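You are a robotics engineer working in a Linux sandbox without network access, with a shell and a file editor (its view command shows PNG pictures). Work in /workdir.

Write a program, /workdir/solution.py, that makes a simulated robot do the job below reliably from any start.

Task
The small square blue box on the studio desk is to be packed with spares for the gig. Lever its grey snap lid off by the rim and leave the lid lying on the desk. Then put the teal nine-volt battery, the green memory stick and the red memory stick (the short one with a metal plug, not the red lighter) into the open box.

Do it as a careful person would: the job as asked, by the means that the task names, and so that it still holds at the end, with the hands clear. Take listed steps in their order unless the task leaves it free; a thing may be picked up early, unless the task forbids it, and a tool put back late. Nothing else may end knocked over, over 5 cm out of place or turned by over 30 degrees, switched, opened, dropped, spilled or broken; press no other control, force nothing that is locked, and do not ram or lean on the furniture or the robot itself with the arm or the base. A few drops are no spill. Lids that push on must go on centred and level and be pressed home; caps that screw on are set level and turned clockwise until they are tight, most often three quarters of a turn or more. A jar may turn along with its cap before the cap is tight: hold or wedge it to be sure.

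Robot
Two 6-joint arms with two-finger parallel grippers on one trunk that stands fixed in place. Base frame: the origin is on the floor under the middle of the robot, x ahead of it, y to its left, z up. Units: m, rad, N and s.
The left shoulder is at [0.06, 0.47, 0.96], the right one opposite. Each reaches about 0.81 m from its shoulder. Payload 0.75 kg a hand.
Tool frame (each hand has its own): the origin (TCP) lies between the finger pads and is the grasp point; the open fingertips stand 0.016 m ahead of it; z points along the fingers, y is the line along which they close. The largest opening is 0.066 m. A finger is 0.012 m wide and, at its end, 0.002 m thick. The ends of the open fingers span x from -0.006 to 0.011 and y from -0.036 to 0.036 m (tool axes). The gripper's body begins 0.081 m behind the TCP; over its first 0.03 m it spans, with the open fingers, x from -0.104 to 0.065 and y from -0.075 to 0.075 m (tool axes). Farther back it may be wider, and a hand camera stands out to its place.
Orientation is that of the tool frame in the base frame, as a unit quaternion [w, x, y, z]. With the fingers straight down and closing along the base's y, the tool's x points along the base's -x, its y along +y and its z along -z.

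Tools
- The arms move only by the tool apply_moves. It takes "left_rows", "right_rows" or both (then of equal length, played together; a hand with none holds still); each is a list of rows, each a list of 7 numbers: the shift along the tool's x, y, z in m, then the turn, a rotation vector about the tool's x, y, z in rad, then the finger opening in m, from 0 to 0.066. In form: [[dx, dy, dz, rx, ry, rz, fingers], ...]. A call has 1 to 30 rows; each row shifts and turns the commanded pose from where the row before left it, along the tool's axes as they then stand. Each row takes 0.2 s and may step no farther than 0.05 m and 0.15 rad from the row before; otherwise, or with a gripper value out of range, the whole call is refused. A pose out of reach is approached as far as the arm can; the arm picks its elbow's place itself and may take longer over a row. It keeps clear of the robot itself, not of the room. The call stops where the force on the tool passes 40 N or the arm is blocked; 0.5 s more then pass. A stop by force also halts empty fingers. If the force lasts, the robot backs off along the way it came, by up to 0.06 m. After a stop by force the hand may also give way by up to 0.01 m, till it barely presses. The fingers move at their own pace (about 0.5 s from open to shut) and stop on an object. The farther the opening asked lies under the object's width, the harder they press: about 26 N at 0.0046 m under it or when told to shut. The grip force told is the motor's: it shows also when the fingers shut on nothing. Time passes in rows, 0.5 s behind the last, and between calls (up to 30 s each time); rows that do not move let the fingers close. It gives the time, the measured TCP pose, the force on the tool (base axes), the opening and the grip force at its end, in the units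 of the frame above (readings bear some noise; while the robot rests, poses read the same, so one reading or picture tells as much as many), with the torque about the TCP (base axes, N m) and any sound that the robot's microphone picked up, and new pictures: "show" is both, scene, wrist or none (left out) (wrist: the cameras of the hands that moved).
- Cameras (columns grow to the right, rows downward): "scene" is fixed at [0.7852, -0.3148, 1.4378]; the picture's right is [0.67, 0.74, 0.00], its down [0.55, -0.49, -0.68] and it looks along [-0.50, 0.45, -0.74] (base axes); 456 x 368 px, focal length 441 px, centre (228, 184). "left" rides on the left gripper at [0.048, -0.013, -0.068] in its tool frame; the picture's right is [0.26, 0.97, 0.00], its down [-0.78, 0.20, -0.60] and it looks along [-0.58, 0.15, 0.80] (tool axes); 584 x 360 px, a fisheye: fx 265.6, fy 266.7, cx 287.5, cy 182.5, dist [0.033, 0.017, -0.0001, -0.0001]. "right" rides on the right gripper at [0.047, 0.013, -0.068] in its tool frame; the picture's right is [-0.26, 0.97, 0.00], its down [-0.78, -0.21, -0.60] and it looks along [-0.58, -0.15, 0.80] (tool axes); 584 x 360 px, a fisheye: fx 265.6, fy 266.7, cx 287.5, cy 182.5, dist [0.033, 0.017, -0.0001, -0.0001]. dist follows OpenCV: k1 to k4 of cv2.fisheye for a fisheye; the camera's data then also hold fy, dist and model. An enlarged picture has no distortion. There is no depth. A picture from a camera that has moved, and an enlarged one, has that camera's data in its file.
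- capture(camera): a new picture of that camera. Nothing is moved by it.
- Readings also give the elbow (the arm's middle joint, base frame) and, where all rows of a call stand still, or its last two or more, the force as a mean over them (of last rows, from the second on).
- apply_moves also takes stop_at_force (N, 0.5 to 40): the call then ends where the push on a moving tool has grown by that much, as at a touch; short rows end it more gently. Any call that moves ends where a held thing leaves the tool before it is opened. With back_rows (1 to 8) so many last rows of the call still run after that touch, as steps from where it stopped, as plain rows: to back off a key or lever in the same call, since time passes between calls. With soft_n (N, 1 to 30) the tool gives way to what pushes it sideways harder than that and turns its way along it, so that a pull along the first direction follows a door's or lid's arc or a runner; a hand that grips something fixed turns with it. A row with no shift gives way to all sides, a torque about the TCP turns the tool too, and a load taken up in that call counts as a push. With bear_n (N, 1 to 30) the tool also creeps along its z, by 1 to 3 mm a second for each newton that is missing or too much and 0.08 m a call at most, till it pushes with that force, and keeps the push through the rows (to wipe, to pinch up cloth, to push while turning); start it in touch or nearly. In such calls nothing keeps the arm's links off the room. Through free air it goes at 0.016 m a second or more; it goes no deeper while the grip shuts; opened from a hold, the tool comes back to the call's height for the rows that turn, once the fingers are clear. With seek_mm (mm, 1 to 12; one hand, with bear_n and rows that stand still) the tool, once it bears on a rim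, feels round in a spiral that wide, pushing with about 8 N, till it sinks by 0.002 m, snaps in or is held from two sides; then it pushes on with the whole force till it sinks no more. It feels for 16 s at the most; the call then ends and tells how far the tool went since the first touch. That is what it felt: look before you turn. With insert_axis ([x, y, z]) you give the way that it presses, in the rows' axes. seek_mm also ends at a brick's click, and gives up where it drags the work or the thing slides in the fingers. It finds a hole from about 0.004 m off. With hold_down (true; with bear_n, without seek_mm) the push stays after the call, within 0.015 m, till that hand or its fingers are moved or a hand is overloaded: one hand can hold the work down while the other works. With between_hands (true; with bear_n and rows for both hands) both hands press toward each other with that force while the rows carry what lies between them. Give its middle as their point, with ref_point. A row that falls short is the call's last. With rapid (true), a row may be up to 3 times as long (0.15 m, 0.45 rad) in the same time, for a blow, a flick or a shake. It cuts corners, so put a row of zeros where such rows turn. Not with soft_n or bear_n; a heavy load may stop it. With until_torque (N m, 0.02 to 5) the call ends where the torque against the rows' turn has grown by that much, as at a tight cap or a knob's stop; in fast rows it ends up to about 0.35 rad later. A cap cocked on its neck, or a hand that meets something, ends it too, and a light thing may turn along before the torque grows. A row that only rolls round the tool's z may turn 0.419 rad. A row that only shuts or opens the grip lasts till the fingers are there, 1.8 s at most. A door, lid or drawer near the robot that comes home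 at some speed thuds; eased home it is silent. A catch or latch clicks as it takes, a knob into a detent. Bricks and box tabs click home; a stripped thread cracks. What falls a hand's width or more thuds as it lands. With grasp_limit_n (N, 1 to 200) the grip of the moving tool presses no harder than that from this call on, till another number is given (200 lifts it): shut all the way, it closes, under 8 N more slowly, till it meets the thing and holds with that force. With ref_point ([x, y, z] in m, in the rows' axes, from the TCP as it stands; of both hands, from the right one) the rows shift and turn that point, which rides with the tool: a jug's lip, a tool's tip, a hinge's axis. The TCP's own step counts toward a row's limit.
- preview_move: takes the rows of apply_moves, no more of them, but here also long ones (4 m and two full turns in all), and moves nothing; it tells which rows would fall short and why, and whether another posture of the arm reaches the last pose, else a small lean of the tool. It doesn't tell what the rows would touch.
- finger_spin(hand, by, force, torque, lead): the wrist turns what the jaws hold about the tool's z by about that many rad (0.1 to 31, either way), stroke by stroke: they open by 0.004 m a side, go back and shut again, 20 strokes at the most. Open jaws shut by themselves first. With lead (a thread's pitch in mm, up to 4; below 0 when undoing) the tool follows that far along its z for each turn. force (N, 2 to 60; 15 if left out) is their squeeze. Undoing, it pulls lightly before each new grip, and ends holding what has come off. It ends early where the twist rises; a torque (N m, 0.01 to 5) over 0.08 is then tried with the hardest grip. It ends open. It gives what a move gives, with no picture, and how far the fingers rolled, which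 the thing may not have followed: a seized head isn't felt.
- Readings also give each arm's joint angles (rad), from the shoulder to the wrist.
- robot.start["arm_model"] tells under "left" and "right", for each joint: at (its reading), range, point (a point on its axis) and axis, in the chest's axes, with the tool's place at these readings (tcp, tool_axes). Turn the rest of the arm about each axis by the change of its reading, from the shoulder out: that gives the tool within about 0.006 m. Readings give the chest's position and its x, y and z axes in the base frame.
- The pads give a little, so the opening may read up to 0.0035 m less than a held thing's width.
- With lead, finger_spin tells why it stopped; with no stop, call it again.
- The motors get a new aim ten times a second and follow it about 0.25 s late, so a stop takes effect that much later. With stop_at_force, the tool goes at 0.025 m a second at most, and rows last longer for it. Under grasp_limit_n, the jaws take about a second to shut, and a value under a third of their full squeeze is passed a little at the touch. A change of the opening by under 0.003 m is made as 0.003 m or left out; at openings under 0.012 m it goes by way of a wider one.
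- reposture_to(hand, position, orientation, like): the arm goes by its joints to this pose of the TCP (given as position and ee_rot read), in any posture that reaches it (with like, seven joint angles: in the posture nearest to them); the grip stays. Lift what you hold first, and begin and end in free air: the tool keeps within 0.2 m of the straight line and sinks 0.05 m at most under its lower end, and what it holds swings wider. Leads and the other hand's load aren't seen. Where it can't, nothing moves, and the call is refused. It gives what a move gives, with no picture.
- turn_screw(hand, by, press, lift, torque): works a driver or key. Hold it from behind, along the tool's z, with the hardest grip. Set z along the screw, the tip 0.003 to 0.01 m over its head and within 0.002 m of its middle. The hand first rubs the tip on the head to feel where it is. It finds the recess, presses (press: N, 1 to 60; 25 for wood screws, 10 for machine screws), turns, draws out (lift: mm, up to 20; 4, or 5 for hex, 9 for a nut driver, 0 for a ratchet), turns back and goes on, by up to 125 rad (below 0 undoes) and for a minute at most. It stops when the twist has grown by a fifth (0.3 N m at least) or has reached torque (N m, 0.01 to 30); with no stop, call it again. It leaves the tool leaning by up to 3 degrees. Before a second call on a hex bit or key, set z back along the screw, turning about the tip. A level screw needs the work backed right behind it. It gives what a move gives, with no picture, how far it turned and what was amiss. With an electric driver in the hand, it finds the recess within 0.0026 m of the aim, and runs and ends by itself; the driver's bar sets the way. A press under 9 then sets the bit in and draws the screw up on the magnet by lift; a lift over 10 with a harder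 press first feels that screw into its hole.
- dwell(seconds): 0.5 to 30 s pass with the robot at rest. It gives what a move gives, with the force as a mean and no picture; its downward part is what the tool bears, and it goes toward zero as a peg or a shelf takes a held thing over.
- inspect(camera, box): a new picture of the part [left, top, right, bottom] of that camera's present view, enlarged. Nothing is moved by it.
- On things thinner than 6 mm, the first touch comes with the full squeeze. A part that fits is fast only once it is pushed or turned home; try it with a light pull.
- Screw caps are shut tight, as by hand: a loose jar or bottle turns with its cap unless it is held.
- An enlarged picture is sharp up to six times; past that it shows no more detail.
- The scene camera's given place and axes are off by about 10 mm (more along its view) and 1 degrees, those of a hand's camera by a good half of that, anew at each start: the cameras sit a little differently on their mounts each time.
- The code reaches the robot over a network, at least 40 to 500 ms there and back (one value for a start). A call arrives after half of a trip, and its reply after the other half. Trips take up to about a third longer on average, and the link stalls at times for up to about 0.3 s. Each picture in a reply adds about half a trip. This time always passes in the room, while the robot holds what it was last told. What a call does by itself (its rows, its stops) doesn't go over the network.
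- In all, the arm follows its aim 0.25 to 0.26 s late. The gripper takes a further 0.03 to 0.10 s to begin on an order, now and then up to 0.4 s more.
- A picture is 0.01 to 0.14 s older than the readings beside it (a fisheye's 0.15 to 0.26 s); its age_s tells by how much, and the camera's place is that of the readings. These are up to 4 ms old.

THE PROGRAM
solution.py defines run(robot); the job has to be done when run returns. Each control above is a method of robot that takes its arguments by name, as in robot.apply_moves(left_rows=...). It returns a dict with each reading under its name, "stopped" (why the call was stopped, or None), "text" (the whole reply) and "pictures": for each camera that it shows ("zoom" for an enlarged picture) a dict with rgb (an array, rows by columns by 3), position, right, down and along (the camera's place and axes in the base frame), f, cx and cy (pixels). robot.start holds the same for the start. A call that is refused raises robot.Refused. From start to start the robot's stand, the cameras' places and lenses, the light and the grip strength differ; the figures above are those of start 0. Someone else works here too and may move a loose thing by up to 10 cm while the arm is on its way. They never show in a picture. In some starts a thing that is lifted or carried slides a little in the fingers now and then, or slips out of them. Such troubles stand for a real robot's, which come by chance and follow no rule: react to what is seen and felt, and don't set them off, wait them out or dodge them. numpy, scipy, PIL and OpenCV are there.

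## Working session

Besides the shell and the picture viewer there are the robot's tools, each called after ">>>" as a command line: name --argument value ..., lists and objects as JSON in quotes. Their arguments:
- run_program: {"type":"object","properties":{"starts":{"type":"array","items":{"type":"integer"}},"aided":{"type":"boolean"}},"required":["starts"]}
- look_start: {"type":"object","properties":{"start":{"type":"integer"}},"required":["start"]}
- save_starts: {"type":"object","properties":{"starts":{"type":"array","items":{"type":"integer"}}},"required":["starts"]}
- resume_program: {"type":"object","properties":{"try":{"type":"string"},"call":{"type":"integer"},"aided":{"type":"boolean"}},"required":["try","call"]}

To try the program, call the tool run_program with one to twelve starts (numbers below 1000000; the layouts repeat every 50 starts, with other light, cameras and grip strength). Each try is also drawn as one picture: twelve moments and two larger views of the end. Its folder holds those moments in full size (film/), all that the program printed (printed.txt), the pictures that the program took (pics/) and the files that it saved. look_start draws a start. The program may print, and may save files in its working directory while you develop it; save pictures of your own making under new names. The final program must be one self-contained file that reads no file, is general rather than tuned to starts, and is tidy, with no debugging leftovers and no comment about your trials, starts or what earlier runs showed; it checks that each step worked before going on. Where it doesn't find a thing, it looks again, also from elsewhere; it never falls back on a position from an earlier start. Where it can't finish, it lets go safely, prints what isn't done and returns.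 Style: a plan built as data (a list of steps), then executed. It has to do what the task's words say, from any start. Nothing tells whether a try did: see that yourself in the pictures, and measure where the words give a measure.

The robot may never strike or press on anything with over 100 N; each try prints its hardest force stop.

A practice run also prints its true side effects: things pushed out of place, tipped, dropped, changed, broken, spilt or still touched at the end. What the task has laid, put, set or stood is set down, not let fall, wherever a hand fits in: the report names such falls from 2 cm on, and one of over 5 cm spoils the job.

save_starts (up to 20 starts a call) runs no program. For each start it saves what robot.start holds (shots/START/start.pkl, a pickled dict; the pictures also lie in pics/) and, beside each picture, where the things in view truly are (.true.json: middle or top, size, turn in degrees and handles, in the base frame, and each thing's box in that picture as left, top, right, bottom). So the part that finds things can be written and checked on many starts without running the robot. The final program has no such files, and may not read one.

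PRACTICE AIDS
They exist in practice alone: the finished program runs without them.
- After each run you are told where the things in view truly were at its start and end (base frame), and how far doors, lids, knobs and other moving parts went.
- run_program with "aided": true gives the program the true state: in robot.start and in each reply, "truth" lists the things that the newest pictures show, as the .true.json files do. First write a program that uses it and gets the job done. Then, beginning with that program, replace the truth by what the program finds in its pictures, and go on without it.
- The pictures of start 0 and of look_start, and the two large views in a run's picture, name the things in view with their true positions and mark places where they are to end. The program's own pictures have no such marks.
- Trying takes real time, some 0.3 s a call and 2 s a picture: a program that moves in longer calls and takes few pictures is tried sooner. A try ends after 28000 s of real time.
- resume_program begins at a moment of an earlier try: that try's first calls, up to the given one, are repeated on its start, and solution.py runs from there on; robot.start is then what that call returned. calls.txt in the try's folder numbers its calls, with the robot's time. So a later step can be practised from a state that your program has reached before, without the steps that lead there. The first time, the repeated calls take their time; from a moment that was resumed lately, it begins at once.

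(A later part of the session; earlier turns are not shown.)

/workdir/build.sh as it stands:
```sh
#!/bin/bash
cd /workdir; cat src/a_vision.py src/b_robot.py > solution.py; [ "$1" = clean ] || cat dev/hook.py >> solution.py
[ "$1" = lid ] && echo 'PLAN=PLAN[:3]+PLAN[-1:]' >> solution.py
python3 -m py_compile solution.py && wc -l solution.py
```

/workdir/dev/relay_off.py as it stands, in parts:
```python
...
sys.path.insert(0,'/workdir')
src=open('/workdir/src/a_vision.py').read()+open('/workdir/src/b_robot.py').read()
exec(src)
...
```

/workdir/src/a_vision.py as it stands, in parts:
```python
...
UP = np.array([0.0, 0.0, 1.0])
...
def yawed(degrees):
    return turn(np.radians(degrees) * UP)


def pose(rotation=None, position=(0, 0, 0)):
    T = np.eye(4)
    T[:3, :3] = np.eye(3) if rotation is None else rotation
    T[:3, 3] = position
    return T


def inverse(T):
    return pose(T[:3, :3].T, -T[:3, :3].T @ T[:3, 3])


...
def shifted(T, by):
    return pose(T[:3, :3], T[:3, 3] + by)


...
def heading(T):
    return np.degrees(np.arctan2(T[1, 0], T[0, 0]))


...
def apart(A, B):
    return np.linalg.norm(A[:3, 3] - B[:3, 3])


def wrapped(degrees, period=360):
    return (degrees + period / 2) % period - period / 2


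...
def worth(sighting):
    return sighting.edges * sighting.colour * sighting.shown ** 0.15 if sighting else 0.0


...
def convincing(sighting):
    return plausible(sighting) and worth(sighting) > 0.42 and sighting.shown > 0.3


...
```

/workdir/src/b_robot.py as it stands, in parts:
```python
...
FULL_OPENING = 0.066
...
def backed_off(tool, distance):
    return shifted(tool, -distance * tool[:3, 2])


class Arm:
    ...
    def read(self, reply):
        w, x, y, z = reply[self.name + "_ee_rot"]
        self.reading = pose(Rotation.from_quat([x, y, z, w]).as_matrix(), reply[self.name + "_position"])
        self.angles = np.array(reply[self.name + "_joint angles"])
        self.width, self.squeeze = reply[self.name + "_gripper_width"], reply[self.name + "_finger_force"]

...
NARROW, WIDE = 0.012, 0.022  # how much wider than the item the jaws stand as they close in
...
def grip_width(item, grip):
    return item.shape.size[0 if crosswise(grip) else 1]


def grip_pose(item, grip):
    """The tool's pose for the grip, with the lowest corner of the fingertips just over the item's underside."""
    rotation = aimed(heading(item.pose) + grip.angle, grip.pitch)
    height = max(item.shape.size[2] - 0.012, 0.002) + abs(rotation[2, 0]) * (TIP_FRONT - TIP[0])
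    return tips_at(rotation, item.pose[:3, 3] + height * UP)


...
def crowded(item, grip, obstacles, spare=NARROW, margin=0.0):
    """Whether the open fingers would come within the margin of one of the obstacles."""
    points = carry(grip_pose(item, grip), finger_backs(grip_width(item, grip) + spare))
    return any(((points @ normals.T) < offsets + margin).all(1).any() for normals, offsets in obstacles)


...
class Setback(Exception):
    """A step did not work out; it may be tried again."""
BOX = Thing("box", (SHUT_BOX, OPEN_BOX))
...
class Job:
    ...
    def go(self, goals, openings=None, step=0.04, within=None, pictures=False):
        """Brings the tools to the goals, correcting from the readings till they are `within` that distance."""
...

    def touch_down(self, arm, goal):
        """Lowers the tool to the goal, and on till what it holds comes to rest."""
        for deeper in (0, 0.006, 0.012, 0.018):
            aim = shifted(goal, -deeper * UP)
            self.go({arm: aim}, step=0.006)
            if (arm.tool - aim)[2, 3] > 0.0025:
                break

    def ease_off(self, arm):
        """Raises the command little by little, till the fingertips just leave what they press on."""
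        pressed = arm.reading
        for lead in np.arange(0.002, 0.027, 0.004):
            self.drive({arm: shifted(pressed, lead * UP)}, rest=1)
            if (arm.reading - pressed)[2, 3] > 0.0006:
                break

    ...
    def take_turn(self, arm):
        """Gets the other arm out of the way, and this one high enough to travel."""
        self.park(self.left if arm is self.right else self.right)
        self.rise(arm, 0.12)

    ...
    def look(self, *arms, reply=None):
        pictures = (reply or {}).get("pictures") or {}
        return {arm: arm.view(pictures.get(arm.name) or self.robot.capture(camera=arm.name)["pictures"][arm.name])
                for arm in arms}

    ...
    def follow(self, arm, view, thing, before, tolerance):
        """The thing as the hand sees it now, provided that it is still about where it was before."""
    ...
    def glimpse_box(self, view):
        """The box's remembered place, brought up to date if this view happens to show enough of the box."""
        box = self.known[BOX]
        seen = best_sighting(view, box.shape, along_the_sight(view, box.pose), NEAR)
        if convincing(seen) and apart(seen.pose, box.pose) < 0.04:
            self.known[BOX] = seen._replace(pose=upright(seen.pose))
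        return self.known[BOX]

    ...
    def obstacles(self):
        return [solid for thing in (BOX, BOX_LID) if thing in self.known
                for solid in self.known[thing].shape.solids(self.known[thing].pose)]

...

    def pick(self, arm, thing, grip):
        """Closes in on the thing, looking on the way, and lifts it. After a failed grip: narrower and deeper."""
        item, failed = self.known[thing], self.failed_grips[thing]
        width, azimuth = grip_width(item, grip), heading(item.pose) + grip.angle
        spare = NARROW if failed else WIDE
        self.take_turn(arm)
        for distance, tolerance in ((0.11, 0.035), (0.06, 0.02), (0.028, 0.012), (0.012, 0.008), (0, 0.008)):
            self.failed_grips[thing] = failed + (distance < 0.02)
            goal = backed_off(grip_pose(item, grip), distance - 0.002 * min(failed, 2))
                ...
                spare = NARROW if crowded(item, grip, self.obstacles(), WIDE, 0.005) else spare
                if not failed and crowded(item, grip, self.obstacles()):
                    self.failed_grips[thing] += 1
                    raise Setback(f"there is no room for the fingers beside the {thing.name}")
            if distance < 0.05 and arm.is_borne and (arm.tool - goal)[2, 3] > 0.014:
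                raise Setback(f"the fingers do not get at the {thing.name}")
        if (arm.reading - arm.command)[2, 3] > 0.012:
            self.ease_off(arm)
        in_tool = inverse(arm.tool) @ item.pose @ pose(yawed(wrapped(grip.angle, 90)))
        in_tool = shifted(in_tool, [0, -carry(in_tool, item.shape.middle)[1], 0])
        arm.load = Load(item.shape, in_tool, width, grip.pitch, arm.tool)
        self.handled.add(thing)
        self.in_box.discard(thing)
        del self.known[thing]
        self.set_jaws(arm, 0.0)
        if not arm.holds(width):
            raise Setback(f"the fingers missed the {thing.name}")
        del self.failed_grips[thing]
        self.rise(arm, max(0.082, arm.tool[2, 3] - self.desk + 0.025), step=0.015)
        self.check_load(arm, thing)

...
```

```bash
cd /workdir && python3 - <<'E'
p='/workdir/src/b_robot.py'
s=open(p).read()
old=s[s.index("    def pick(self, arm, thing, grip):"):s.index("        in_tool = inverse(arm.tool) @ item.pose @ pose(yawed(wrapped(grip.angle, 90)))")]
new='''    def reach_for(self, arm, thing, grip):
        """Brings the open jaws around the thing, looking on the way. After a failed grip: narrower and deeper."""
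        item, failed = self.known[thing], self.failed_grips[thing]
        width, azimuth = grip_width(item, grip), heading(item.pose) + grip.angle
        spare = NARROW if failed else WIDE
        self.take_turn(arm)
        for distance, tolerance in ((0.11, 0.035), (0.06, 0.02), (0.028, 0.012), (0.012, 0.008), (0, 0.008)):
            self.failed_grips[thing] = failed + (distance < 0.02)
            goal = backed_off(grip_pose(item, grip), distance - 0.002 * min(failed, 2))
            opening = {arm: min(width + spare, FULL_OPENING)}
            if distance:
                view = self.go({arm: goal}, opening, 0.04 if distance > 0.1 else 0.012, pictures=True)[arm]
            else:
                self.settle(arm, goal, step=0.012, within=0.003)
                view = self.look(arm)[arm]
            item = self.follow(arm, view, thing, item, tolerance)
            half_turns = round(wrapped(azimuth - heading(item.pose) - grip.angle) / 180)
            grip = grip._replace(angle=grip.angle + 180 * half_turns)
            if distance > 0.05 and apart(item.pose, self.known[BOX].pose) < 0.13:
                self.glimpse_box(view)
                spare = NARROW if crowded(item, grip, self.obstacles(), WIDE, 0.005) else spare
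                if not failed and crowded(item, grip, self.obstacles()):
                    self.failed_grips[thing] += 1
                    raise Setback(f"there is no room for the fingers beside the {thing.name}")
            if distance < 0.05 and arm.is_borne and (arm.tool - goal)[2, 3] > 0.014:
                raise Setback(f"the fingers do not get at the {thing.name}")
        if (arm.reading - arm.command)[2, 3] > 0.012:
            self.ease_off(arm)

    def pick(self, arm, thing, grip):
        """Grips the thing and lifts it."""
        self.reach_for(arm, thing, grip)
        item = self.known.pop(thing)
        width = grip_width(item, grip)
'''
s=s.replace(old,new)
s=s.replace("""        self.in_box.discard(thing)
        del self.known[thing]
""","""        self.in_box.discard(thing)
""")
s=s.replace('''    def touch_down(self, arm, goal):
        """Lowers the tool to the goal, and on till what it holds comes to rest."""
        for deeper in (0, 0.006, 0.012, 0.018):
            aim = shifted(goal, -deeper * UP)
            self.go({arm: aim}, step=0.006)
            if (arm.tool - aim)[2, 3] > 0.0025:
                break
''','''    def settle(self, arm, goal, **how):
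        """Lowers the tool to the goal. A stop just short of it only means that the tool has touched down."""
        try:
            self.go({arm: goal}, **how)
            return True
        except Setback:
            if apart(arm.tool, goal) > 0.012:
                raise
            return False

    def touch_down(self, arm, goal):
        """Lowers the tool to the goal, and on till what it holds comes to rest."""
        for deeper in (0, 0.006, 0.012, 0.018):
            aim = shifted(goal, -deeper * UP)
            if not self.settle(arm, aim, step=0.006) or (arm.tool - aim)[2, 3] > 0.0025:
                break
''')
s=s.replace("""        if convincing(seen) and apart(seen.pose, box.pose) < 0.04:""","""        if (convincing(seen) or worth(seen) > 0.53) and apart(seen.pose, box.pose) < 0.04:""")
open(p,'w').write(s)
E
sed -n '/def reach_for/,/def check_load/p' src/b_robot.py
```

```text
    def reach_for(self, arm, thing, grip):
        """Brings the open jaws around the thing, looking on the way. After a failed grip: narrower and deeper."""
        item, failed = self.known[thing], self.failed_grips[thing]
        width, azimuth = grip_width(item, grip), heading(item.pose) + grip.angle
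        spare = NARROW if failed else WIDE
        self.take_turn(arm)
        for distance, tolerance in ((0.11, 0.035), (0.06, 0.02), (0.028, 0.012), (0.012, 0.008), (0, 0.008)):
            self.failed_grips[thing] = failed + (distance < 0.02)
            goal = backed_off(grip_pose(item, grip), distance - 0.002 * min(failed, 2))
            opening = {arm: min(width + spare, FULL_OPENING)}
            if distance:
                view = self.go({arm: goal}, opening, 0.04 if distance > 0.1 else 0.012, pictures=True)[arm]
            else:
                self.settle(arm, goal, step=0.012, within=0.003)
                view = self.look(arm)[arm]
            item = self.follow(arm, view, thing, item, tolerance)
            half_turns = round(wrapped(azimuth - heading(item.pose) - grip.angle) / 180)
            grip = grip._replace(angle=grip.angle + 180 * half_turns)
            if distance > 0.05 and apart(item.pose, self.known[BOX].pose) < 0.13:
                self.glimpse_box(view)
                spare = NARROW if crowded(item, grip, self.obstacles(), WIDE, 0.005) else spare
                if not failed and crowded(item, grip, self.obstacles()):
                    self.failed_grips[thing] += 1
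                    raise Setback(f"there is no room for the fingers beside the {thing.name}")
            if distance < 0.05 and arm.is_borne and (arm.tool - goal)[2, 3] > 0.014:
                raise Setback(f"the fingers do not get at the {thing.name}")
        if (arm.reading - arm.command)[2, 3] > 0.012:
            self.ease_off(arm)

    def pick(self, arm, thing, grip):
        """Grips the thing and lifts it."""
        self.reach_for(arm, thing, grip)
        item = self.known.pop(thing)
        width = grip_width(item, grip)
        in_tool = inverse(arm.tool) @ item.pose @ pose(yawed(wrapped(grip.angle, 90)))
        in_tool = shifted(in_tool, [0, -carry(in_tool, item.shape.middle)[1], 0])
        arm.load = Load(item.shape, in_tool, width, grip.pitch, arm.tool)
        self.handled.add(thing)
        self.in_box.discard(thing)
        self.set_jaws(arm, 0.0)
        if not arm.holds(width):
            raise Setback(f"the fingers missed the {thing.name}")
        del self.failed_grips[thing]
        self.rise(arm, max(0.082, arm.tool[2, 3] - self.desk + 0.025), step=0.015)
        self.check_load(arm, thing)

    def check_load(self, arm, thing, view=None):
```

```bash
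cd /workdir && python3 - <<'E'
p='/workdir/src/b_robot.py'
s=open(p).read()
s=s.replace("""            opening = {arm: min(width + spare, FULL_OPENING)}
            if distance:
                view = self.go({arm: goal}, opening, 0.04 if distance > 0.1 else 0.012, pictures=True)[arm]
""","""            if distance:
                view = self.go({arm: goal}, {arm: min(width + spare, FULL_OPENING)},
                               step=0.04 if distance > 0.1 else 0.012, pictures=True)[arm]
""")
open(p,'w').write(s)
E
./build.sh
```

```text
1468 solution.py
```

>>> run_program --starts '[223,227,228,229,231,232,233,234,235,236,237,238]' --aided true

```text
start 223: the program ran to its end; ended at 307 s after 181 calls; force stops 0; side effects: none; picture: runs/080_start223/film.png
truly, at the start (base frame, m): ear plug box middle [0.44, 0.08, 0.771], turned -90.0 degrees; nine volt battery middle [0.48, -0.14, 0.792], turned -90.0 degrees; memory stick middle [0.426, -0.08, 0.787], turned -90.0 degrees; memory stick middle [0.516, -0.07, 0.787], turned -90.0 degrees; ear plug box lid middle [0.44, 0.08, 0.803], turned -90.0 degrees; white adapter lead middle [0.515, 0.027, 0.759]; video adapter middle [0.57, 0.115, 0.755], turned 76.0 degrees; usb plug middle [0.516, 0.02, 0.754], turned 80.0 degrees; laptop lid middle [0.476, -0.191, 0.78], turned to -0.0 degrees (shut 0.0, open 103.0); loose usb cable middle [0.61, 0.131, 0.755]; laptop middle [0.483, -0.191, 0.761], turned -86.0 degrees; usb plug middle [0.627, 0.265, 0.754], turned -62.0 degrees; usb plug middle [0.624, -0.019, 0.754], turned 38.0 degrees; loose audio cable middle [0.702, 0.108, 0.763]; loose usb cable middle [0.703, 0.081, 0.758]
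truly, at the end (base frame, m): ear plug box middle [0.44, 0.073, 0.771], turned -92.0 degrees; nine volt battery middle [0.439, 0.071, 0.762], turned 180.0 degrees; memory stick middle [0.438, 0.077, 0.783], turned 37.0 degrees; memory stick middle [0.441, 0.071, 0.775], turned -142.0 degrees; ear plug box lid middle [0.44, 0.2, 0.761], turned -101.0 degrees; laptop lid middle [0.476, -0.191, 0.78], turned to -0.0 degrees (shut 0.0, open 103.0); first f key middle [0.464, -0.524, 0.856], turned to -0.0 degrees (shut 0.0, open 4.0); laptop middle [0.483, -0.191, 0.761], turned -86.0 degrees; first f sharp key middle [0.484, -0.536, 0.865], turned to -0.0 degrees (shut 0.0, open 6.0); hats fader middle [0.414, -0.567, 0.815], slid to -0.0 (shut 0.0, open 0.08); first g sharp key middle [0.484, -0.559, 0.865], turned to -0.0 degrees (shut 0.0, open 6.0); first a sharp key middle [0.484, -0.581, 0.865], turned to -0.0 degrees (shut 0.0, open 6.0); bass fader middle [0.414, -0.602, 0.815], slid to -0.0 (shut 0.0, open 0.08); keys fader middle [0.414, -0.636, 0.815], slid to -0.0 (shut 0.0, open 0.08); red keyboard octave up button middle [0.576, -0.561, 0.88], slid to -0.0 (shut 0.0, open 0.002); video adapter middle [0.57, 0.115, 0.755], turned 76.0 degrees
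truly, parts that move: laptop lid turns from 0 (shut) to 103 (open) degrees: -0 at the start, -0 to -0 on the way, -0 at the end; kick fader slides from 0 (shut) to 80 (open) mm: -0 at the start, -0 to -0 on the way, -0 at the end; snare fader slides from 0 (shut) to 80 (open) mm: -0 at the start, -0 to -0 on the way, -0 at the end; hats fader slides from 0 (shut) to 80 (open) mm: -0 at the start, -0 to -0 on the way, -0 at the end; bass fader slides from 0 (shut) to 80 (open) mm: -0 at the start, -0 to -0 on the way, -0 at the end; keys fader slides from 0 (shut) to 80 (open) mm: -0 at the start, -0 to -0 on the way, -0 at the end; guitar fader slides from 0 (shut) to 80 (open) mm: -0 at the start, -0 to -0 on the way, -0 at the end; red keyboard arp button slides from 0 (shut) to 2 (open) mm: -0 at the start, -0 to -0 on the way, -0 at the end
leave the lid lying on the desk: the lid is not seen lying flat on the desk
put the battery into the box: stopped in row 5 (right hand): the held thing left the tool; the commanded pose is now the measured one
put the battery into the box: the battery has moved
Done.

start 227: the program ran to its end; ended at 334 s after 195 calls; force stops 2, the hardest at 40 N; side effects: none; picture: runs/080_start227/film.png
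truly, at the start (base frame, m): ear plug box middle [0.44, 0.13, 0.771], turned -90.0 degrees; nine volt battery middle [0.48, -0.09, 0.792], turned -90.0 degrees; memory stick middle [0.426, -0.03, 0.787], turned -90.0 degrees; memory stick middle [0.516, -0.02, 0.787], turned -90.0 degrees; ear plug box lid middle [0.44, 0.13, 0.803], turned -90.0 degrees; laptop lid middle [0.476, -0.141, 0.78], turned to -0.0 degrees (shut 0.0, open 103.0); laptop middle [0.483, -0.141, 0.761], turned -86.0 degrees; white adapter lead middle [0.515, 0.077, 0.759]; video adapter middle [0.57, 0.165, 0.755], turned 76.0 degrees; usb plug middle [0.516, 0.07, 0.754], turned 80.0 degrees; loose usb cable middle [0.609, 0.182, 0.755]; jack plug middle [0.572, 0.056, 0.754], turned 13.0 degrees; usb plug middle [0.627, 0.316, 0.754], turned -62.0 degrees; usb plug middle [0.624, 0.031, 0.754], turned 38.0 degrees; loose audio cable middle [0.702, 0.159, 0.763]; kick fader middle [0.414, -0.448, 0.815], slid to -0.0 (shut 0.0, open 0.08)
truly, at the end (base frame, m): ear plug box middle [0.446, 0.123, 0.771], turned -89.0 degrees; nine volt battery middle [0.445, 0.119, 0.762], turned -178.0 degrees; memory stick middle [0.448, 0.121, 0.783], turned -127.0 degrees; memory stick middle [0.44, 0.127, 0.775], turned 52.0 degrees; kick fader middle [0.414, -0.448, 0.815], slid to -0.0 (shut 0.0, open 0.08); ear plug box lid middle [0.443, 0.248, 0.761], turned -92.0 degrees; first f key middle [0.464, -0.474, 0.856], turned to -0.0 degrees (shut 0.0, open 4.0); snare fader middle [0.414, -0.483, 0.815], slid to -0.0 (shut 0.0, open 0.08); first g key middle [0.46, -0.498, 0.855], turned to -0.0 degrees (shut 0.0, open 4.0); first f sharp key middle [0.484, -0.486, 0.865], turned to -0.0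 degrees (shut 0.0, open 6.0); hats fader middle [0.414, -0.517, 0.815], slid to -0.0 (shut 0.0, open 0.08); first a key middle [0.46, -0.52, 0.855], turned to -0.0 degrees (shut 0.0, open 4.0); first g sharp key middle [0.484, -0.509, 0.865], turned to -0.0 degrees (shut 0.0, open 6.0); laptop lid middle [0.476, -0.141, 0.78], turned to -0.0 degrees (shut 0.0, open 103.0); first a sharp key middle [0.484, -0.531, 0.865], turned to -0.0 degrees (shut 0.0, open 6.0); first b key middle [0.465, -0.544, 0.856], turned to -0.0 degrees (shut 0.0, open 4.0)
truly, parts that move: laptop lid turns from 0 (shut) to 103 (open) degrees: -0 at the start, -0 to -0 on the way, -0 at the end; kick fader slides from 0 (shut) to 80 (open) mm: -0 at the start, -0 to -0 on the way, -0 at the end; first f key turns from 0 (shut) to 4 (open) degrees: -0 at the start, -0 to -0 on the way, -0 at the end; snare fader slides from 0 (shut) to 80 (open) mm: -0 at the start, -0 to -0 on the way, -0 at the end; first g key turns from 0 (shut) to 4 (open) degrees: -0 at the start, -0 to -0 on the way, -0 at the end; first f sharp key turns from 0 (shut) to 6 (open) degrees: -0 at the start, -0 to -0 on the way, -0 at the end; hats fader slides from 0 (shut) to 80 (open) mm: -0 at the start, -0 to -0 on the way, -0 at the end; first a key turns from 0 (shut) to 4 (open) degrees: -0 at the start, -0 to -0 on the way, -0 at the end
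put the battery into the box: the battery has moved
put the battery into the box: stopped in row 5 (right hand): the force on the tool passed its limit at 40 N (the readings are from after the stop); the commanded pose is now the measured one
put the green memory stick into the box: stopped in row 1 (left hand): the force on the tool passed its limit at 40 N (the readings are from after the stop); the commanded pose is now the measured one
Done.

start 228: the program ran to its end; ended at 201 s after 103 calls; force stops 0; side effects: none; picture: runs/080_start228/film.png
truly, at the start (base frame, m): ear plug box middle [0.44, 0.03, 0.771], turned -90.0 degrees; nine volt battery middle [0.48, -0.19, 0.792], turned -90.0 degrees; memory stick middle [0.426, -0.13, 0.787], turned -90.0 degrees; memory stick middle [0.516, -0.12, 0.787], turned -90.0 degrees; ear plug box lid middle [0.44, 0.03, 0.803], turned -90.0 degrees; laptop lid middle [0.476, -0.241, 0.78], turned to -0.0 degrees (shut 0.0, open 103.0); laptop middle [0.483, -0.241, 0.761], turned -86.0 degrees; white adapter lead middle [0.515, -0.023, 0.759]; usb plug middle [0.516, -0.03, 0.754], turned 80.0 degrees; video adapter middle [0.57, 0.065, 0.755], turned 76.0 degrees; loose usb cable middle [0.61, 0.081, 0.755]; jack plug middle [0.572, -0.044, 0.754], turned 13.0 degrees; usb plug middle [0.627, 0.215, 0.754], turned -62.0 degrees
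truly, at the end (base frame, m): ear plug box middle [0.443, 0.022, 0.771], turned -89.0 degrees; nine volt battery middle [0.446, 0.022, 0.762], turned -13.0 degrees; memory stick middle [0.444, 0.024, 0.783], turned -49.0 degrees; memory stick middle [0.444, 0.022, 0.775], turned -39.0 degrees; laptop lid middle [0.476, -0.241, 0.78], turned to -0.0 degrees (shut 0.0, open 103.0); laptop middle [0.483, -0.241, 0.761], turned -86.0 degrees; ear plug box lid middle [0.444, 0.146, 0.761], turned -91.0 degrees; kick fader middle [0.414, -0.548, 0.815], slid to -0.0 (shut 0.0, open 0.08); first f key middle [0.464, -0.574, 0.856], turned to -0.0 degrees (shut 0.0, open 4.0); snare fader middle [0.414, -0.583, 0.815], slid to -0.0 (shut 0.0, open 0.08); first f sharp key middle [0.484, -0.586, 0.865], turned to -0.0 degrees (shut 0.0, open 6.0); hats fader middle [0.414, -0.617, 0.815], slid to -0.0 (shut 0.0, open 0.08); first a key middle [0.46, -0.62, 0.855], turned to -0.0 degrees (shut 0.0, open 4.0); first b key middle [0.465, -0.644, 0.856], turned to -0.0 degrees (shut 0.0, open 4.0); bass fader middle [0.414, -0.652, 0.815], slid to -0.0 (shut 0.0, open 0.08); white adapter lead middle [0.515, -0.023, 0.759]
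truly, parts that move: laptop lid turns from 0 (shut) to 103 (open) degrees: -0 at the start, -0 to -0 on the way, -0 at the end; kick fader slides from 0 (shut) to 80 (open) mm: -0 at the start, -0 to -0 on the way, -0 at the end; first f key turns from 0 (shut) to 4 (open) degrees: -0 at the start, -0 to -0 on the way, -0 at the end; snare fader slides from 0 (shut) to 80 (open) mm: -0 at the start, -0 to -0 on the way, -0 at the end; first f sharp key turns from 0 (shut) to 6 (open) degrees: -0 at the start, -0 to -0 on the way, -0 at the end; first g key turns from 0 (shut) to 4 (open) degrees: -0 at the start, -0 to -0 on the way, -0 at the end; hats fader slides from 0 (shut) to 80 (open) mm: -0 at the start, -0 to -0 on the way, -0 at the end; first g sharp key turns from 0 (shut) to 6 (open) degrees: -0 at the start, -0 to -0 on the way, -0 at the end
Done.

start 229: the program ran to its end; ended at 273 s after 164 calls; force stops 0; side effects: none; picture: runs/080_start229/film.png
truly, at the start (base frame, m): ear plug box middle [0.44, 0.08, 0.771], turned -90.0 degrees; nine volt battery middle [0.48, -0.14, 0.792], turned -90.0 degrees; memory stick middle [0.426, -0.08, 0.787], turned -90.0 degrees; memory stick middle [0.516, -0.07, 0.787], turned -90.0 degrees; ear plug box lid middle [0.44, 0.08, 0.803], turned -90.0 degrees; white adapter lead middle [0.515, 0.027, 0.759]; usb plug middle [0.516, 0.02, 0.754], turned 80.0 degrees; video adapter middle [0.57, 0.115, 0.755], turned 76.0 degrees; laptop lid middle [0.476, -0.191, 0.78], turned to -0.0 degrees (shut 0.0, open 103.0); loose usb cable middle [0.61, 0.131, 0.755]; laptop middle [0.483, -0.191, 0.761], turned -86.0 degrees; jack plug middle [0.572, 0.006, 0.754], turned 13.0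 degrees; usb plug middle [0.627, 0.265, 0.754], turned -62.0 degrees; usb plug middle [0.624, -0.019, 0.754], turned 38.0 degrees; loose audio cable middle [0.702, 0.108, 0.763]; loose usb cable middle [0.703, 0.081, 0.758]
truly, at the end (base frame, m): ear plug box middle [0.444, 0.077, 0.771], turned -88.0 degrees; nine volt battery middle [0.438, 0.08, 0.762], turned -179.0 degrees; memory stick middle [0.442, 0.076, 0.783], turned -139.0 degrees; memory stick middle [0.444, 0.075, 0.775], turned -139.0 degrees; kick fader middle [0.414, -0.498, 0.815], slid to -0.0 (shut 0.0, open 0.08); ear plug box lid middle [0.456, 0.2, 0.761], turned -92.0 degrees; laptop lid middle [0.476, -0.191, 0.78], turned to -0.0 degrees (shut 0.0, open 103.0); first f key middle [0.464, -0.524, 0.856], turned to -0.0 degrees (shut 0.0, open 4.0); snare fader middle [0.414, -0.533, 0.815], slid to -0.0 (shut 0.0, open 0.08); laptop middle [0.483, -0.191, 0.761], turned -86.0 degrees; first g key middle [0.46, -0.548, 0.855], turned to -0.0 degrees (shut 0.0, open 4.0); first f sharp key middle [0.484, -0.536, 0.865], turned to -0.0 degrees (shut 0.0, open 6.0); hats fader middle [0.414, -0.567, 0.815], slid to -0.0 (shut 0.0, open 0.08); first g sharp key middle [0.484, -0.559, 0.865], turned to -0.0 degrees (shut 0.0, open 6.0); first a key middle [0.46, -0.57, 0.855], turned to -0.0 degrees (shut 0.0, open 4.0); first a sharp key middle [0.484, -0.581, 0.865], turned to -0.0 degrees (shut 0.0, open 6.0)
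truly, parts that move: laptop lid turns from 0 (shut) to 103 (open) degrees: -0 at the start, -0 to -0 on the way, -0 at the end; kick fader slides from 0 (shut) to 80 (open) mm: -0 at the start, -0 to -0 on the way, -0 at the end; first f key turns from 0 (shut) to 4 (open) degrees: -0 at the start, -0 to -0 on the way, -0 at the end; snare fader slides from 0 (shut) to 80 (open) mm: -0 at the start, -0 to -0 on the way, -0 at the end; first g key turns from 0 (shut) to 4 (open) degrees: -0 at the start, -0 to -0 on the way, -0 at the end; first f sharp key turns from 0 (shut) to 6 (open) degrees: -0 at the start, -0 to -0 on the way, -0 at the end; hats fader slides from 0 (shut) to 80 (open) mm: -0 at the start, -0 to -0 on the way, -0 at the end; first g sharp key turns from 0 (shut) to 6 (open) degrees: -0 at the start, -0 to -0 on the way, -0 at the end
put the battery into the box: the battery has moved
put the battery into the box: stopped in row 14 (left hand): the held thing left the tool; the commanded pose is now the measured one
Done.

start 231: the program ran to its end; ended at 177 s after 103 calls; force stops 0; side effects: none; picture: runs/080_start231/film.png
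truly, at the start (base frame, m): ear plug box middle [0.39, 0.08, 0.771], turned -90.0 degrees; nine volt battery middle [0.43, -0.14, 0.792], turned -90.0 degrees; memory stick middle [0.376, -0.08, 0.787], turned -90.0 degrees; memory stick middle [0.466, -0.07, 0.787], turned -90.0 degrees; ear plug box lid middle [0.39, 0.08, 0.803], turned -90.0 degrees; laptop lid middle [0.426, -0.191, 0.78], turned to -0.0 degrees (shut 0.0, open 103.0); video adapter middle [0.52, 0.115, 0.755], turned 76.0 degrees; laptop middle [0.433, -0.191, 0.761], turned -86.0 degrees; white adapter lead middle [0.465, 0.027, 0.759]; loose usb cable middle [0.56, 0.131, 0.755]; usb plug middle [0.466, 0.02, 0.754], turned 80.0 degrees; usb plug middle [0.577, 0.265, 0.754], turned -62.0 degrees; jack plug middle [0.522, 0.006, 0.754], turned 13.0 degrees; loose audio cable middle [0.652, 0.108, 0.763]; usb plug middle [0.574, -0.019, 0.754], turned 38.0 degrees; loose usb cable middle [0.653, 0.081, 0.758]
truly, at the end (base frame, m): ear plug box middle [0.392, 0.064, 0.771], turned -89.0 degrees; nine volt battery middle [0.395, 0.066, 0.762], turned -9.0 degrees; memory stick middle [0.394, 0.066, 0.783], turned -40.0 degrees; memory stick middle [0.392, 0.065, 0.775], turned -38.0 degrees; laptop lid middle [0.426, -0.191, 0.78], turned to -0.0 degrees (shut 0.0, open 103.0); kick fader middle [0.364, -0.498, 0.815], slid to -0.0 (shut 0.0, open 0.08); first f key middle [0.414, -0.524, 0.856], turned to -0.0 degrees (shut 0.0, open 4.0); laptop middle [0.433, -0.191, 0.761], turned -86.0 degrees; snare fader middle [0.364, -0.533, 0.815], slid to -0.0 (shut 0.0, open 0.08); first f sharp key middle [0.434, -0.536, 0.865], turned to -0.0 degrees (shut 0.0, open 6.0); ear plug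 box lid middle [0.403, 0.154, 0.761], turned 103.0 degrees; first g key middle [0.41, -0.548, 0.855], turned to -0.0 degrees (shut 0.0, open 4.0); red keyboard octave down button middle [0.525, -0.471, 0.88], slid to -0.0 (shut 0.0, open 0.002); first a key middle [0.41, -0.57, 0.855], turned to -0.0 degrees (shut 0.0, open 4.0); hats fader middle [0.364, -0.567, 0.815], slid to -0.0 (shut 0.0, open 0.08); first b key middle [0.415, -0.594, 0.856], turned to -0.0 degrees (shut 0.0, open 4.0)
truly, parts that move: laptop lid turns from 0 (shut) to 103 (open) degrees: -0 at the start, -0 to -0 on the way, -0 at the end; kick fader slides from 0 (shut) to 80 (open) mm: -0 at the start, -0 to -0 on the way, -0 at the end; first f key turns from 0 (shut) to 4 (open) degrees: -0 at the start, -0 to -0 on the way, -0 at the end; snare fader slides from 0 (shut) to 80 (open) mm: -0 at the start, -0 to -0 on the way, -0 at the end; first g key turns from 0 (shut) to 4 (open) degrees: -0 at the start, -0 to -0 on the way, -0 at the end; first a key turns from 0 (shut) to 4 (open) degrees: -0 at the start, -0 to -0 on the way, -0 at the end; hats fader slides from 0 (shut) to 80 (open) mm: -0 at the start, -0 to -0 on the way, -0 at the end; first b key turns from 0 (shut) to 4 (open) degrees: -0 at the start, -0 to -0 on the way, -0 at the end
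lever the lid off: stopped in row 7 (left hand): the held thing left the tool; the commanded pose is now the measured one
put the green memory stick into the box: the green memory stick has moved
Done.

start 232: the program ran to its end; ended at 344 s after 178 calls; force stops 0; side effects: none; picture: runs/080_start232/film.png
truly, at the start (base frame, m): ear plug box middle [0.44, 0.13, 0.771], turned -90.0 degrees; nine volt battery middle [0.48, -0.09, 0.792], turned -90.0 degrees; memory stick middle [0.426, -0.03, 0.787], turned -90.0 degrees; memory stick middle [0.516, -0.02, 0.787], turned -90.0 degrees; ear plug box lid middle [0.44, 0.13, 0.803], turned -90.0 degrees; laptop lid middle [0.476, -0.141, 0.78], turned to -0.0 degrees (shut 0.0, open 103.0); laptop middle [0.483, -0.141, 0.761], turned -86.0 degrees; white adapter lead middle [0.515, 0.077, 0.759]; usb plug middle [0.516, 0.07, 0.754], turned 80.0 degrees; video adapter middle [0.57, 0.165, 0.755], turned 76.0 degrees; loose usb cable middle [0.609, 0.182, 0.755]; usb plug middle [0.627, 0.316, 0.754], turned -62.0 degrees
truly, at the end (base frame, m): ear plug box middle [0.436, 0.123, 0.771], turned -94.0 degrees; nine volt battery middle [0.434, 0.126, 0.762], turned -93.0 degrees; memory stick middle [0.435, 0.122, 0.783], turned -133.0 degrees; memory stick middle [0.44, 0.121, 0.775], turned -132.0 degrees; kick fader middle [0.414, -0.448, 0.815], slid to -0.0 (shut 0.0, open 0.08); ear plug box lid middle [0.44, 0.258, 0.761], turned -107.0 degrees; snare fader middle [0.414, -0.483, 0.815], slid to -0.0 (shut 0.0, open 0.08); first g key middle [0.46, -0.498, 0.855], turned to -0.0 degrees (shut 0.0, open 4.0); hats fader middle [0.414, -0.517, 0.815], slid to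 -0.0 (shut 0.0, open 0.08); first a key middle [0.46, -0.52, 0.855], turned to -0.0 degrees (shut 0.0, open 4.0); laptop lid middle [0.476, -0.141, 0.78], turned to -0.0 degrees (shut 0.0, open 103.0); red keyboard octave down button middle [0.575, -0.421, 0.88], slid to -0.0 (shut 0.0, open 0.002); first b key middle [0.465, -0.544, 0.856], turned to -0.0 degrees (shut 0.0, open 4.0); bass fader middle [0.414, -0.552, 0.815], slid to -0.0 (shut 0.0, open 0.08); laptop middle [0.483, -0.141, 0.761], turned -86.0 degrees; second c key middle [0.465, -0.564, 0.856], turned to -0.0 degrees (shut 0.0, open 4.0)
truly, parts that move: laptop lid turns from 0 (shut) to 103 (open) degrees: -0 at the start, -0 to -0 on the way, -0 at the end; kick fader slides from 0 (shut) to 80 (open) mm: -0 at the start, -0 to -0 on the way, -0 at the end; first f key turns from 0 (shut) to 4 (open) degrees: -0 at the start, -0 to -0 on the way, -0 at the end; snare fader slides from 0 (shut) to 80 (open) mm: -0 at the start, -0 to -0 on the way, -0 at the end; first g key turns from 0 (shut) to 4 (open) degrees: -0 at the start, -0 to -0 on the way, -0 at the end; hats fader slides from 0 (shut) to 80 (open) mm: -0 at the start, -0 to -0 on the way, -0 at the end; first a key turns from 0 (shut) to 4 (open) degrees: -0 at the start, -0 to -0 on the way, -0 at the end; first g sharp key turns from 0 (shut) to 6 (open) degrees: -0 at the start, -0 to -0 on the way, -0 at the end
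put the battery into the box: stopped in row 6 (left hand): the held thing left the tool; the commanded pose is now the measured one
Done.

start 233: the program ran to its end; ended at 155 s after 97 calls; force stops 0; side effects: none; picture: runs/080_start233/film.png
truly, at the start (base frame, m): ear plug box middle [0.44, 0.03, 0.771], turned -90.0 degrees; nine volt battery middle [0.48, -0.19, 0.792], turned -90.0 degrees; memory stick middle [0.426, -0.13, 0.787], turned -90.0 degrees; memory stick middle [0.516, -0.12, 0.787], turned -90.0 degrees; laptop lid middle [0.476, -0.241, 0.78], turned to -0.0 degrees (shut 0.0, open 103.0); laptop middle [0.483, -0.241, 0.761], turned -86.0 degrees; ear plug box lid middle [0.44, 0.03, 0.803], turned -90.0 degrees; white adapter lead middle [0.515, -0.023, 0.759]; usb plug middle [0.516, -0.03, 0.754], turned 80.0 degrees; jack plug middle [0.572, -0.044, 0.754], turned 13.0 degrees; red keyboard octave down button middle [0.575, -0.521, 0.88], slid to -0.0 (shut 0.0, open 0.002); usb plug middle [0.624, -0.069, 0.754], turned 38.0 degrees; kick fader middle [0.414, -0.548, 0.815], slid to -0.0 (shut 0.0, open 0.08); usb hub lead middle [0.678, -0.276, 0.754]; first f key middle [0.464, -0.574, 0.856], turned to -0.0 degrees (shut 0.0, open 4.0); red keyboard arp button middle [0.575, -0.551, 0.88], slid to -0.0 (shut 0.0, open 0.002)
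truly, at the end (base frame, m): ear plug box middle [0.444, 0.021, 0.771], turned -91.0 degrees; nine volt battery middle [0.446, 0.025, 0.762], turned -20.0 degrees; memory stick middle [0.445, 0.022, 0.783], turned -43.0 degrees; memory stick middle [0.445, 0.022, 0.775], turned -42.0 degrees; laptop lid middle [0.476, -0.241, 0.78], turned to -0.0 degrees (shut 0.0, open 103.0); laptop middle [0.483, -0.241, 0.761], turned -86.0 degrees; ear plug box lid middle [0.437, 0.147, 0.761], turned -89.0 degrees; first f key middle [0.464, -0.574, 0.856], turned to -0.0 degrees (shut 0.0, open 4.0); first f sharp key middle [0.484, -0.586, 0.865], turned to -0.0 degrees (shut 0.0, open 6.0); hats fader middle [0.414, -0.617, 0.815], slid to -0.0 (shut 0.0, open 0.08); first g sharp key middle [0.484, -0.609, 0.865], turned to -0.0 degrees (shut 0.0, open 6.0); first a sharp key middle [0.484, -0.631, 0.865], turned to -0.0 degrees (shut 0.0, open 6.0); bass fader middle [0.414, -0.652, 0.815], slid to -0.0 (shut 0.0, open 0.08); usb plug middle [0.627, 0.215, 0.754], turned -62.0 degrees; white adapter lead middle [0.515, -0.023, 0.759]; usb plug middle [0.516, -0.03, 0.754], turned 80.0 degrees
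truly, parts that move: laptop lid turns from 0 (shut) to 103 (open) degrees: -0 at the start, -0 to -0 on the way, -0 at the end; red keyboard octave down button slides from 0 (shut) to 2 (open) mm: -0 at the start, -0 to -0 on the way, -0 at the end; kick fader slides from 0 (shut) to 80 (open) mm: -0 at the start, -0 to -0 on the way, -0 at the end; first f key turns from 0 (shut) to 4 (open) degrees: -0 at the start, -0 to -0 on the way, -0 at the end; red keyboard arp button slides from 0 (shut) to 2 (open) mm: -0 at the start, -0 to -0 on the way, -0 at the end; first f sharp key turns from 0 (shut) to 6 (open) degrees: -0 at the start, -0 to -0 on the way, -0 at the end; snare fader slides from 0 (shut) to 80 (open) mm: -0 at the start, -0 to -0 on the way, -0 at the end; first g key turns from 0 (shut) to 4 (open) degrees: -0 at the start, -0 to -0 on the way, -0 at the end
Done.

start 234: the program ran to its end; ended at 363 s after 193 calls; force stops 0; side effects: none; picture: runs/080_start234/film.png
truly, at the start (base frame, m): ear plug box middle [0.44, 0.08, 0.771], turned -90.0 degrees; nine volt battery middle [0.48, -0.14, 0.792], turned -90.0 degrees; memory stick middle [0.426, -0.08, 0.787], turned -90.0 degrees; memory stick middle [0.516, -0.07, 0.787], turned -90.0 degrees; ear plug box lid middle [0.44, 0.08, 0.803], turned -90.0 degrees; white adapter lead middle [0.515, 0.027, 0.759]; laptop lid middle [0.476, -0.191, 0.78], turned to -0.0 degrees (shut 0.0, open 103.0); usb plug middle [0.516, 0.02, 0.754], turned 80.0 degrees; video adapter middle [0.57, 0.115, 0.755], turned 76.0 degrees; laptop middle [0.483, -0.191, 0.761], turned -86.0 degrees; loose usb cable middle [0.609, 0.132, 0.755]; jack plug middle [0.572,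 0.006, 0.754], turned 13.0 degrees; usb plug middle [0.627, 0.266, 0.754], turned -62.0 degrees
truly, at the end (base frame, m): ear plug box middle [0.44, 0.076, 0.771], turned -89.0 degrees; nine volt battery middle [0.443, 0.072, 0.767], turned -143.0 degrees; memory stick middle [0.446, 0.074, 0.792], turned -140.0 degrees; memory stick middle [0.446, 0.073, 0.784], turned -141.0 degrees; ear plug box lid middle [0.435, 0.199, 0.761], turned -93.0 degrees; laptop lid middle [0.476, -0.191, 0.78], turned to -0.0 degrees (shut 0.0, open 103.0); first f key middle [0.464, -0.524, 0.856], turned to -0.0 degrees (shut 0.0, open 4.0); laptop middle [0.483, -0.191, 0.761], turned -86.0 degrees; first g key middle [0.46, -0.548, 0.855], turned to -0.0 degrees (shut 0.0, open 4.0); first f sharp key middle [0.484, -0.536, 0.865], turned to -0.0 degrees (shut 0.0, open 6.0); first g sharp key middle [0.484, -0.559, 0.865], turned to -0.0 degrees (shut 0.0, open 6.0); first a key middle [0.46, -0.57, 0.855], turned to -0.0 degrees (shut 0.0, open 4.0); first a sharp key middle [0.484, -0.581, 0.865], turned to -0.0 degrees (shut 0.0, open 6.0); first b key middle [0.465, -0.594, 0.856], turned to -0.0 degrees (shut 0.0, open 4.0); second c key middle [0.465, -0.614, 0.856], turned to -0.0 degrees (shut 0.0, open 4.0); video adapter middle [0.57, 0.115, 0.755], turned 76.0 degrees
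truly, parts that move: laptop lid turns from 0 (shut) to 103 (open) degrees: -0 at the start, -0 to -0 on the way, -0 at the end; first f key turns from 0 (shut) to 4 (open) degrees: -0 at the start, -0 to -0 on the way, -0 at the end; first g key turns from 0 (shut) to 4 (open) degrees: -0 at the start, -0 to -0 on the way, -0 at the end; first f sharp key turns from 0 (shut) to 6 (open) degrees: -0 at the start, -0 to -0 on the way, -0 at the end; first g sharp key turns from 0 (shut) to 6 (open) degrees: -0 at the start, -0 to -0 on the way, -0 at the end; first a key turns from 0 (shut) to 4 (open) degrees: -0 at the start, -0 to -0 on the way, -0 at the end; first a sharp key turns from 0 (shut) to 6 (open) degrees: -0 at the start, -0 to -0 on the way, -0 at the end; first b key turns from 0 (shut) to 4 (open) degrees: -0 at the start, -0 to -0 on the way, -0 at the end
put the battery into the box: stopped in row 5 (right hand): the held thing left the tool; the commanded pose is now the measured one
put the battery into the box: stopped in row 6 (left hand): the held thing left the tool; the commanded pose is now the measured one
Done.

start 235: the program ran to its end; ended at 155 s after 95 calls; force stops 0; side effects: none; picture: runs/080_start235/film.png
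truly, at the start (base frame, m): ear plug box middle [0.39, 0.08, 0.771], turned -90.0 degrees; nine volt battery middle [0.43, -0.14, 0.792], turned -90.0 degrees; memory stick middle [0.376, -0.08, 0.787], turned -90.0 degrees; memory stick middle [0.466, -0.07, 0.787], turned -90.0 degrees; laptop lid middle [0.426, -0.191, 0.78], turned to -0.0 degrees (shut 0.0, open 103.0); ear plug box lid middle [0.39, 0.08, 0.803], turned -90.0 degrees; laptop middle [0.433, -0.191, 0.761], turned -86.0 degrees; white adapter lead middle [0.465, 0.027, 0.759]; usb plug middle [0.466, 0.02, 0.754], turned 80.0 degrees; jack plug middle [0.522, 0.006, 0.754], turned 13.0 degrees; usb plug middle [0.574, -0.019, 0.754], turned 38.0 degrees; video adapter middle [0.52, 0.115, 0.755], turned 76.0 degrees; loose usb cable middle [0.56, 0.131, 0.755]; usb hub lead middle [0.628, -0.226, 0.754]; usb hub middle [0.666, -0.07, 0.76], turned -78.0 degrees; lighter middle [0.649, 0.032, 0.757], turned -164.0 degrees
truly, at the end (base frame, m): ear plug box middle [0.388, 0.072, 0.771], turned -89.0 degrees; nine volt battery middle [0.393, 0.069, 0.762], turned -12.0 degrees; memory stick middle [0.389, 0.072, 0.783], turned -40.0 degrees; memory stick middle [0.39, 0.074, 0.775], turned -40.0 degrees; laptop lid middle [0.426, -0.191, 0.78], turned to -0.0 degrees (shut 0.0, open 103.0); ear plug box lid middle [0.384, 0.198, 0.761], turned -88.0 degrees; kick fader middle [0.364, -0.498, 0.815], slid to -0.0 (shut 0.0, open 0.08); laptop middle [0.433, -0.191, 0.761], turned -86.0 degrees; first f key middle [0.414, -0.524, 0.856], turned to -0.0 degrees (shut 0.0, open 4.0); snare fader middle [0.364, -0.533, 0.815], slid to -0.0 (shut 0.0, open 0.08); first f sharp key middle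 [0.434, -0.536, 0.865], turned to -0.0 degrees (shut 0.0, open 6.0); first g key middle [0.41, -0.548, 0.855], turned to -0.0 degrees (shut 0.0, open 4.0); first g sharp key middle [0.434, -0.559, 0.865], turned to -0.0 degrees (shut 0.0, open 6.0); first a key middle [0.41, -0.57, 0.855], turned to -0.0 degrees (shut 0.0, open 4.0); hats fader middle [0.364, -0.567, 0.815], slid to -0.0 (shut 0.0, open 0.08); first a sharp key middle [0.434, -0.581, 0.865], turned to -0.0 degrees (shut 0.0, open 6.0)
truly, parts that move: laptop lid turns from 0 (shut) to 103 (open) degrees: -0 at the start, -0 to -0 on the way, -0 at the end; kick fader slides from 0 (shut) to 80 (open) mm: -0 at the start, -0 to -0 on the way, -0 at the end; first f key turns from 0 (shut) to 4 (open) degrees: -0 at the start, -0 to -0 on the way, -0 at the end; snare fader slides from 0 (shut) to 80 (open) mm: -0 at the start, -0 to -0 on the way, -0 at the end; first f sharp key turns from 0 (shut) to 6 (open) degrees: -0 at the start, -0 to -0 on the way, -0 at the end; first g key turns from 0 (shut) to 4 (open) degrees: -0 at the start, -0 to -0 on the way, -0 at the end; first g sharp key turns from 0 (shut) to 6 (open) degrees: -0 at the start, -0 to -0 on the way, -0 at the end; first a key turns from 0 (shut) to 4 (open) degrees: -0 at the start, -0 to -0 on the way, -0 at the end
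Done.

start 236: the program ran to its end; ended at 265 s after 156 calls; force stops 0; side effects: none; picture: runs/080_start236/film.png
truly, at the start (base frame, m): ear plug box middle [0.44, 0.13, 0.771], turned -90.0 degrees; nine volt battery middle [0.48, -0.09, 0.792], turned -90.0 degrees; memory stick middle [0.426, -0.03, 0.787], turned -90.0 degrees; memory stick middle [0.516, -0.02, 0.787], turned -90.0 degrees; laptop lid middle [0.476, -0.141, 0.78], turned to -0.0 degrees (shut 0.0, open 103.0); laptop middle [0.483, -0.141, 0.761], turned -86.0 degrees; ear plug box lid middle [0.44, 0.13, 0.803], turned -90.0 degrees; white adapter lead middle [0.515, 0.077, 0.759]; usb plug middle [0.516, 0.07, 0.754], turned 80.0 degrees; jack plug middle [0.572, 0.056, 0.754], turned 13.0 degrees; usb plug middle [0.624, 0.031, 0.754], turned 38.0 degrees; video adapter middle [0.57, 0.165, 0.755], turned 76.0 degrees; kick fader middle [0.414, -0.448, 0.815], slid to -0.0 (shut 0.0, open 0.08); usb hub lead middle [0.678, -0.176, 0.754]; red keyboard octave down button middle [0.575, -0.421, 0.88], slid to -0.0 (shut 0.0, open 0.002); first f key middle [0.464, -0.474, 0.856], turned to -0.0 degrees (shut 0.0, open 4.0)
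truly, at the end (base frame, m): ear plug box middle [0.455, 0.125, 0.771], turned -87.0 degrees; nine volt battery middle [0.45, 0.126, 0.762], turned -174.0 degrees; memory stick middle [0.454, 0.126, 0.783], turned -137.0 degrees; memory stick middle [0.454, 0.124, 0.775], turned -127.0 degrees; kick fader middle [0.414, -0.448, 0.815], slid to -0.0 (shut 0.0, open 0.08); ear plug box lid middle [0.448, 0.253, 0.761], turned -92.0 degrees; first f key middle [0.464, -0.474, 0.856], turned to -0.0 degrees (shut 0.0, open 4.0); snare fader middle [0.414, -0.483, 0.815], slid to -0.0 (shut 0.0, open 0.08); first g key middle [0.46, -0.498, 0.855], turned to -0.0 degrees (shut 0.0, open 4.0); hats fader middle [0.414, -0.517, 0.815], slid to -0.0 (shut 0.0, open 0.08); first a key middle [0.46, -0.52, 0.855], turned to -0.0 degrees (shut 0.0, open 4.0); laptop lid middle [0.476, -0.141, 0.78], turned to -0.0 degrees (shut 0.0, open 103.0); red keyboard octave down button middle [0.575, -0.421, 0.88], slid to -0.0 (shut 0.0, open 0.002); bass fader middle [0.414, -0.552, 0.815], slid to -0.0 (shut 0.0, open 0.08); laptop middle [0.483, -0.141, 0.761], turned -86.0 degrees; keys fader middle [0.414, -0.586, 0.815], slid to -0.0 (shut 0.0, open 0.08)
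truly, parts that move: laptop lid turns from 0 (shut) to 103 (open) degrees: -0 at the start, -0 to -0 on the way, -0 at the end; kick fader slides from 0 (shut) to 80 (open) mm: -0 at the start, -0 to -0 on the way, -0 at the end; red keyboard octave down button slides from 0 (shut) to 2 (open) mm: -0 at the start, -0 to -0 on the way, -0 at the end; first f key turns from 0 (shut) to 4 (open) degrees: -0 at the start, -0 to -0 on the way, -0 at the end; snare fader slides from 0 (shut) to 80 (open) mm: -0 at the start, -0 to -0 on the way, -0 at the end; first g key turns from 0 (shut) to 4 (open) degrees: -0 at the start, -0 to -0 on the way, -0 at the end; hats fader slides from 0 (shut) to 80 (open) mm: -0 at the start, -0 to -0 on the way, -0 at the end; first a key turns from 0 (shut) to 4 (open) degrees: -0 at the start, -0 to -0 on the way, -0 at the end
Done.

start 237: the program ran to its end; ended at 156 s after 101 calls; force stops 0; side effects: none; picture: runs/080_start237/film.png
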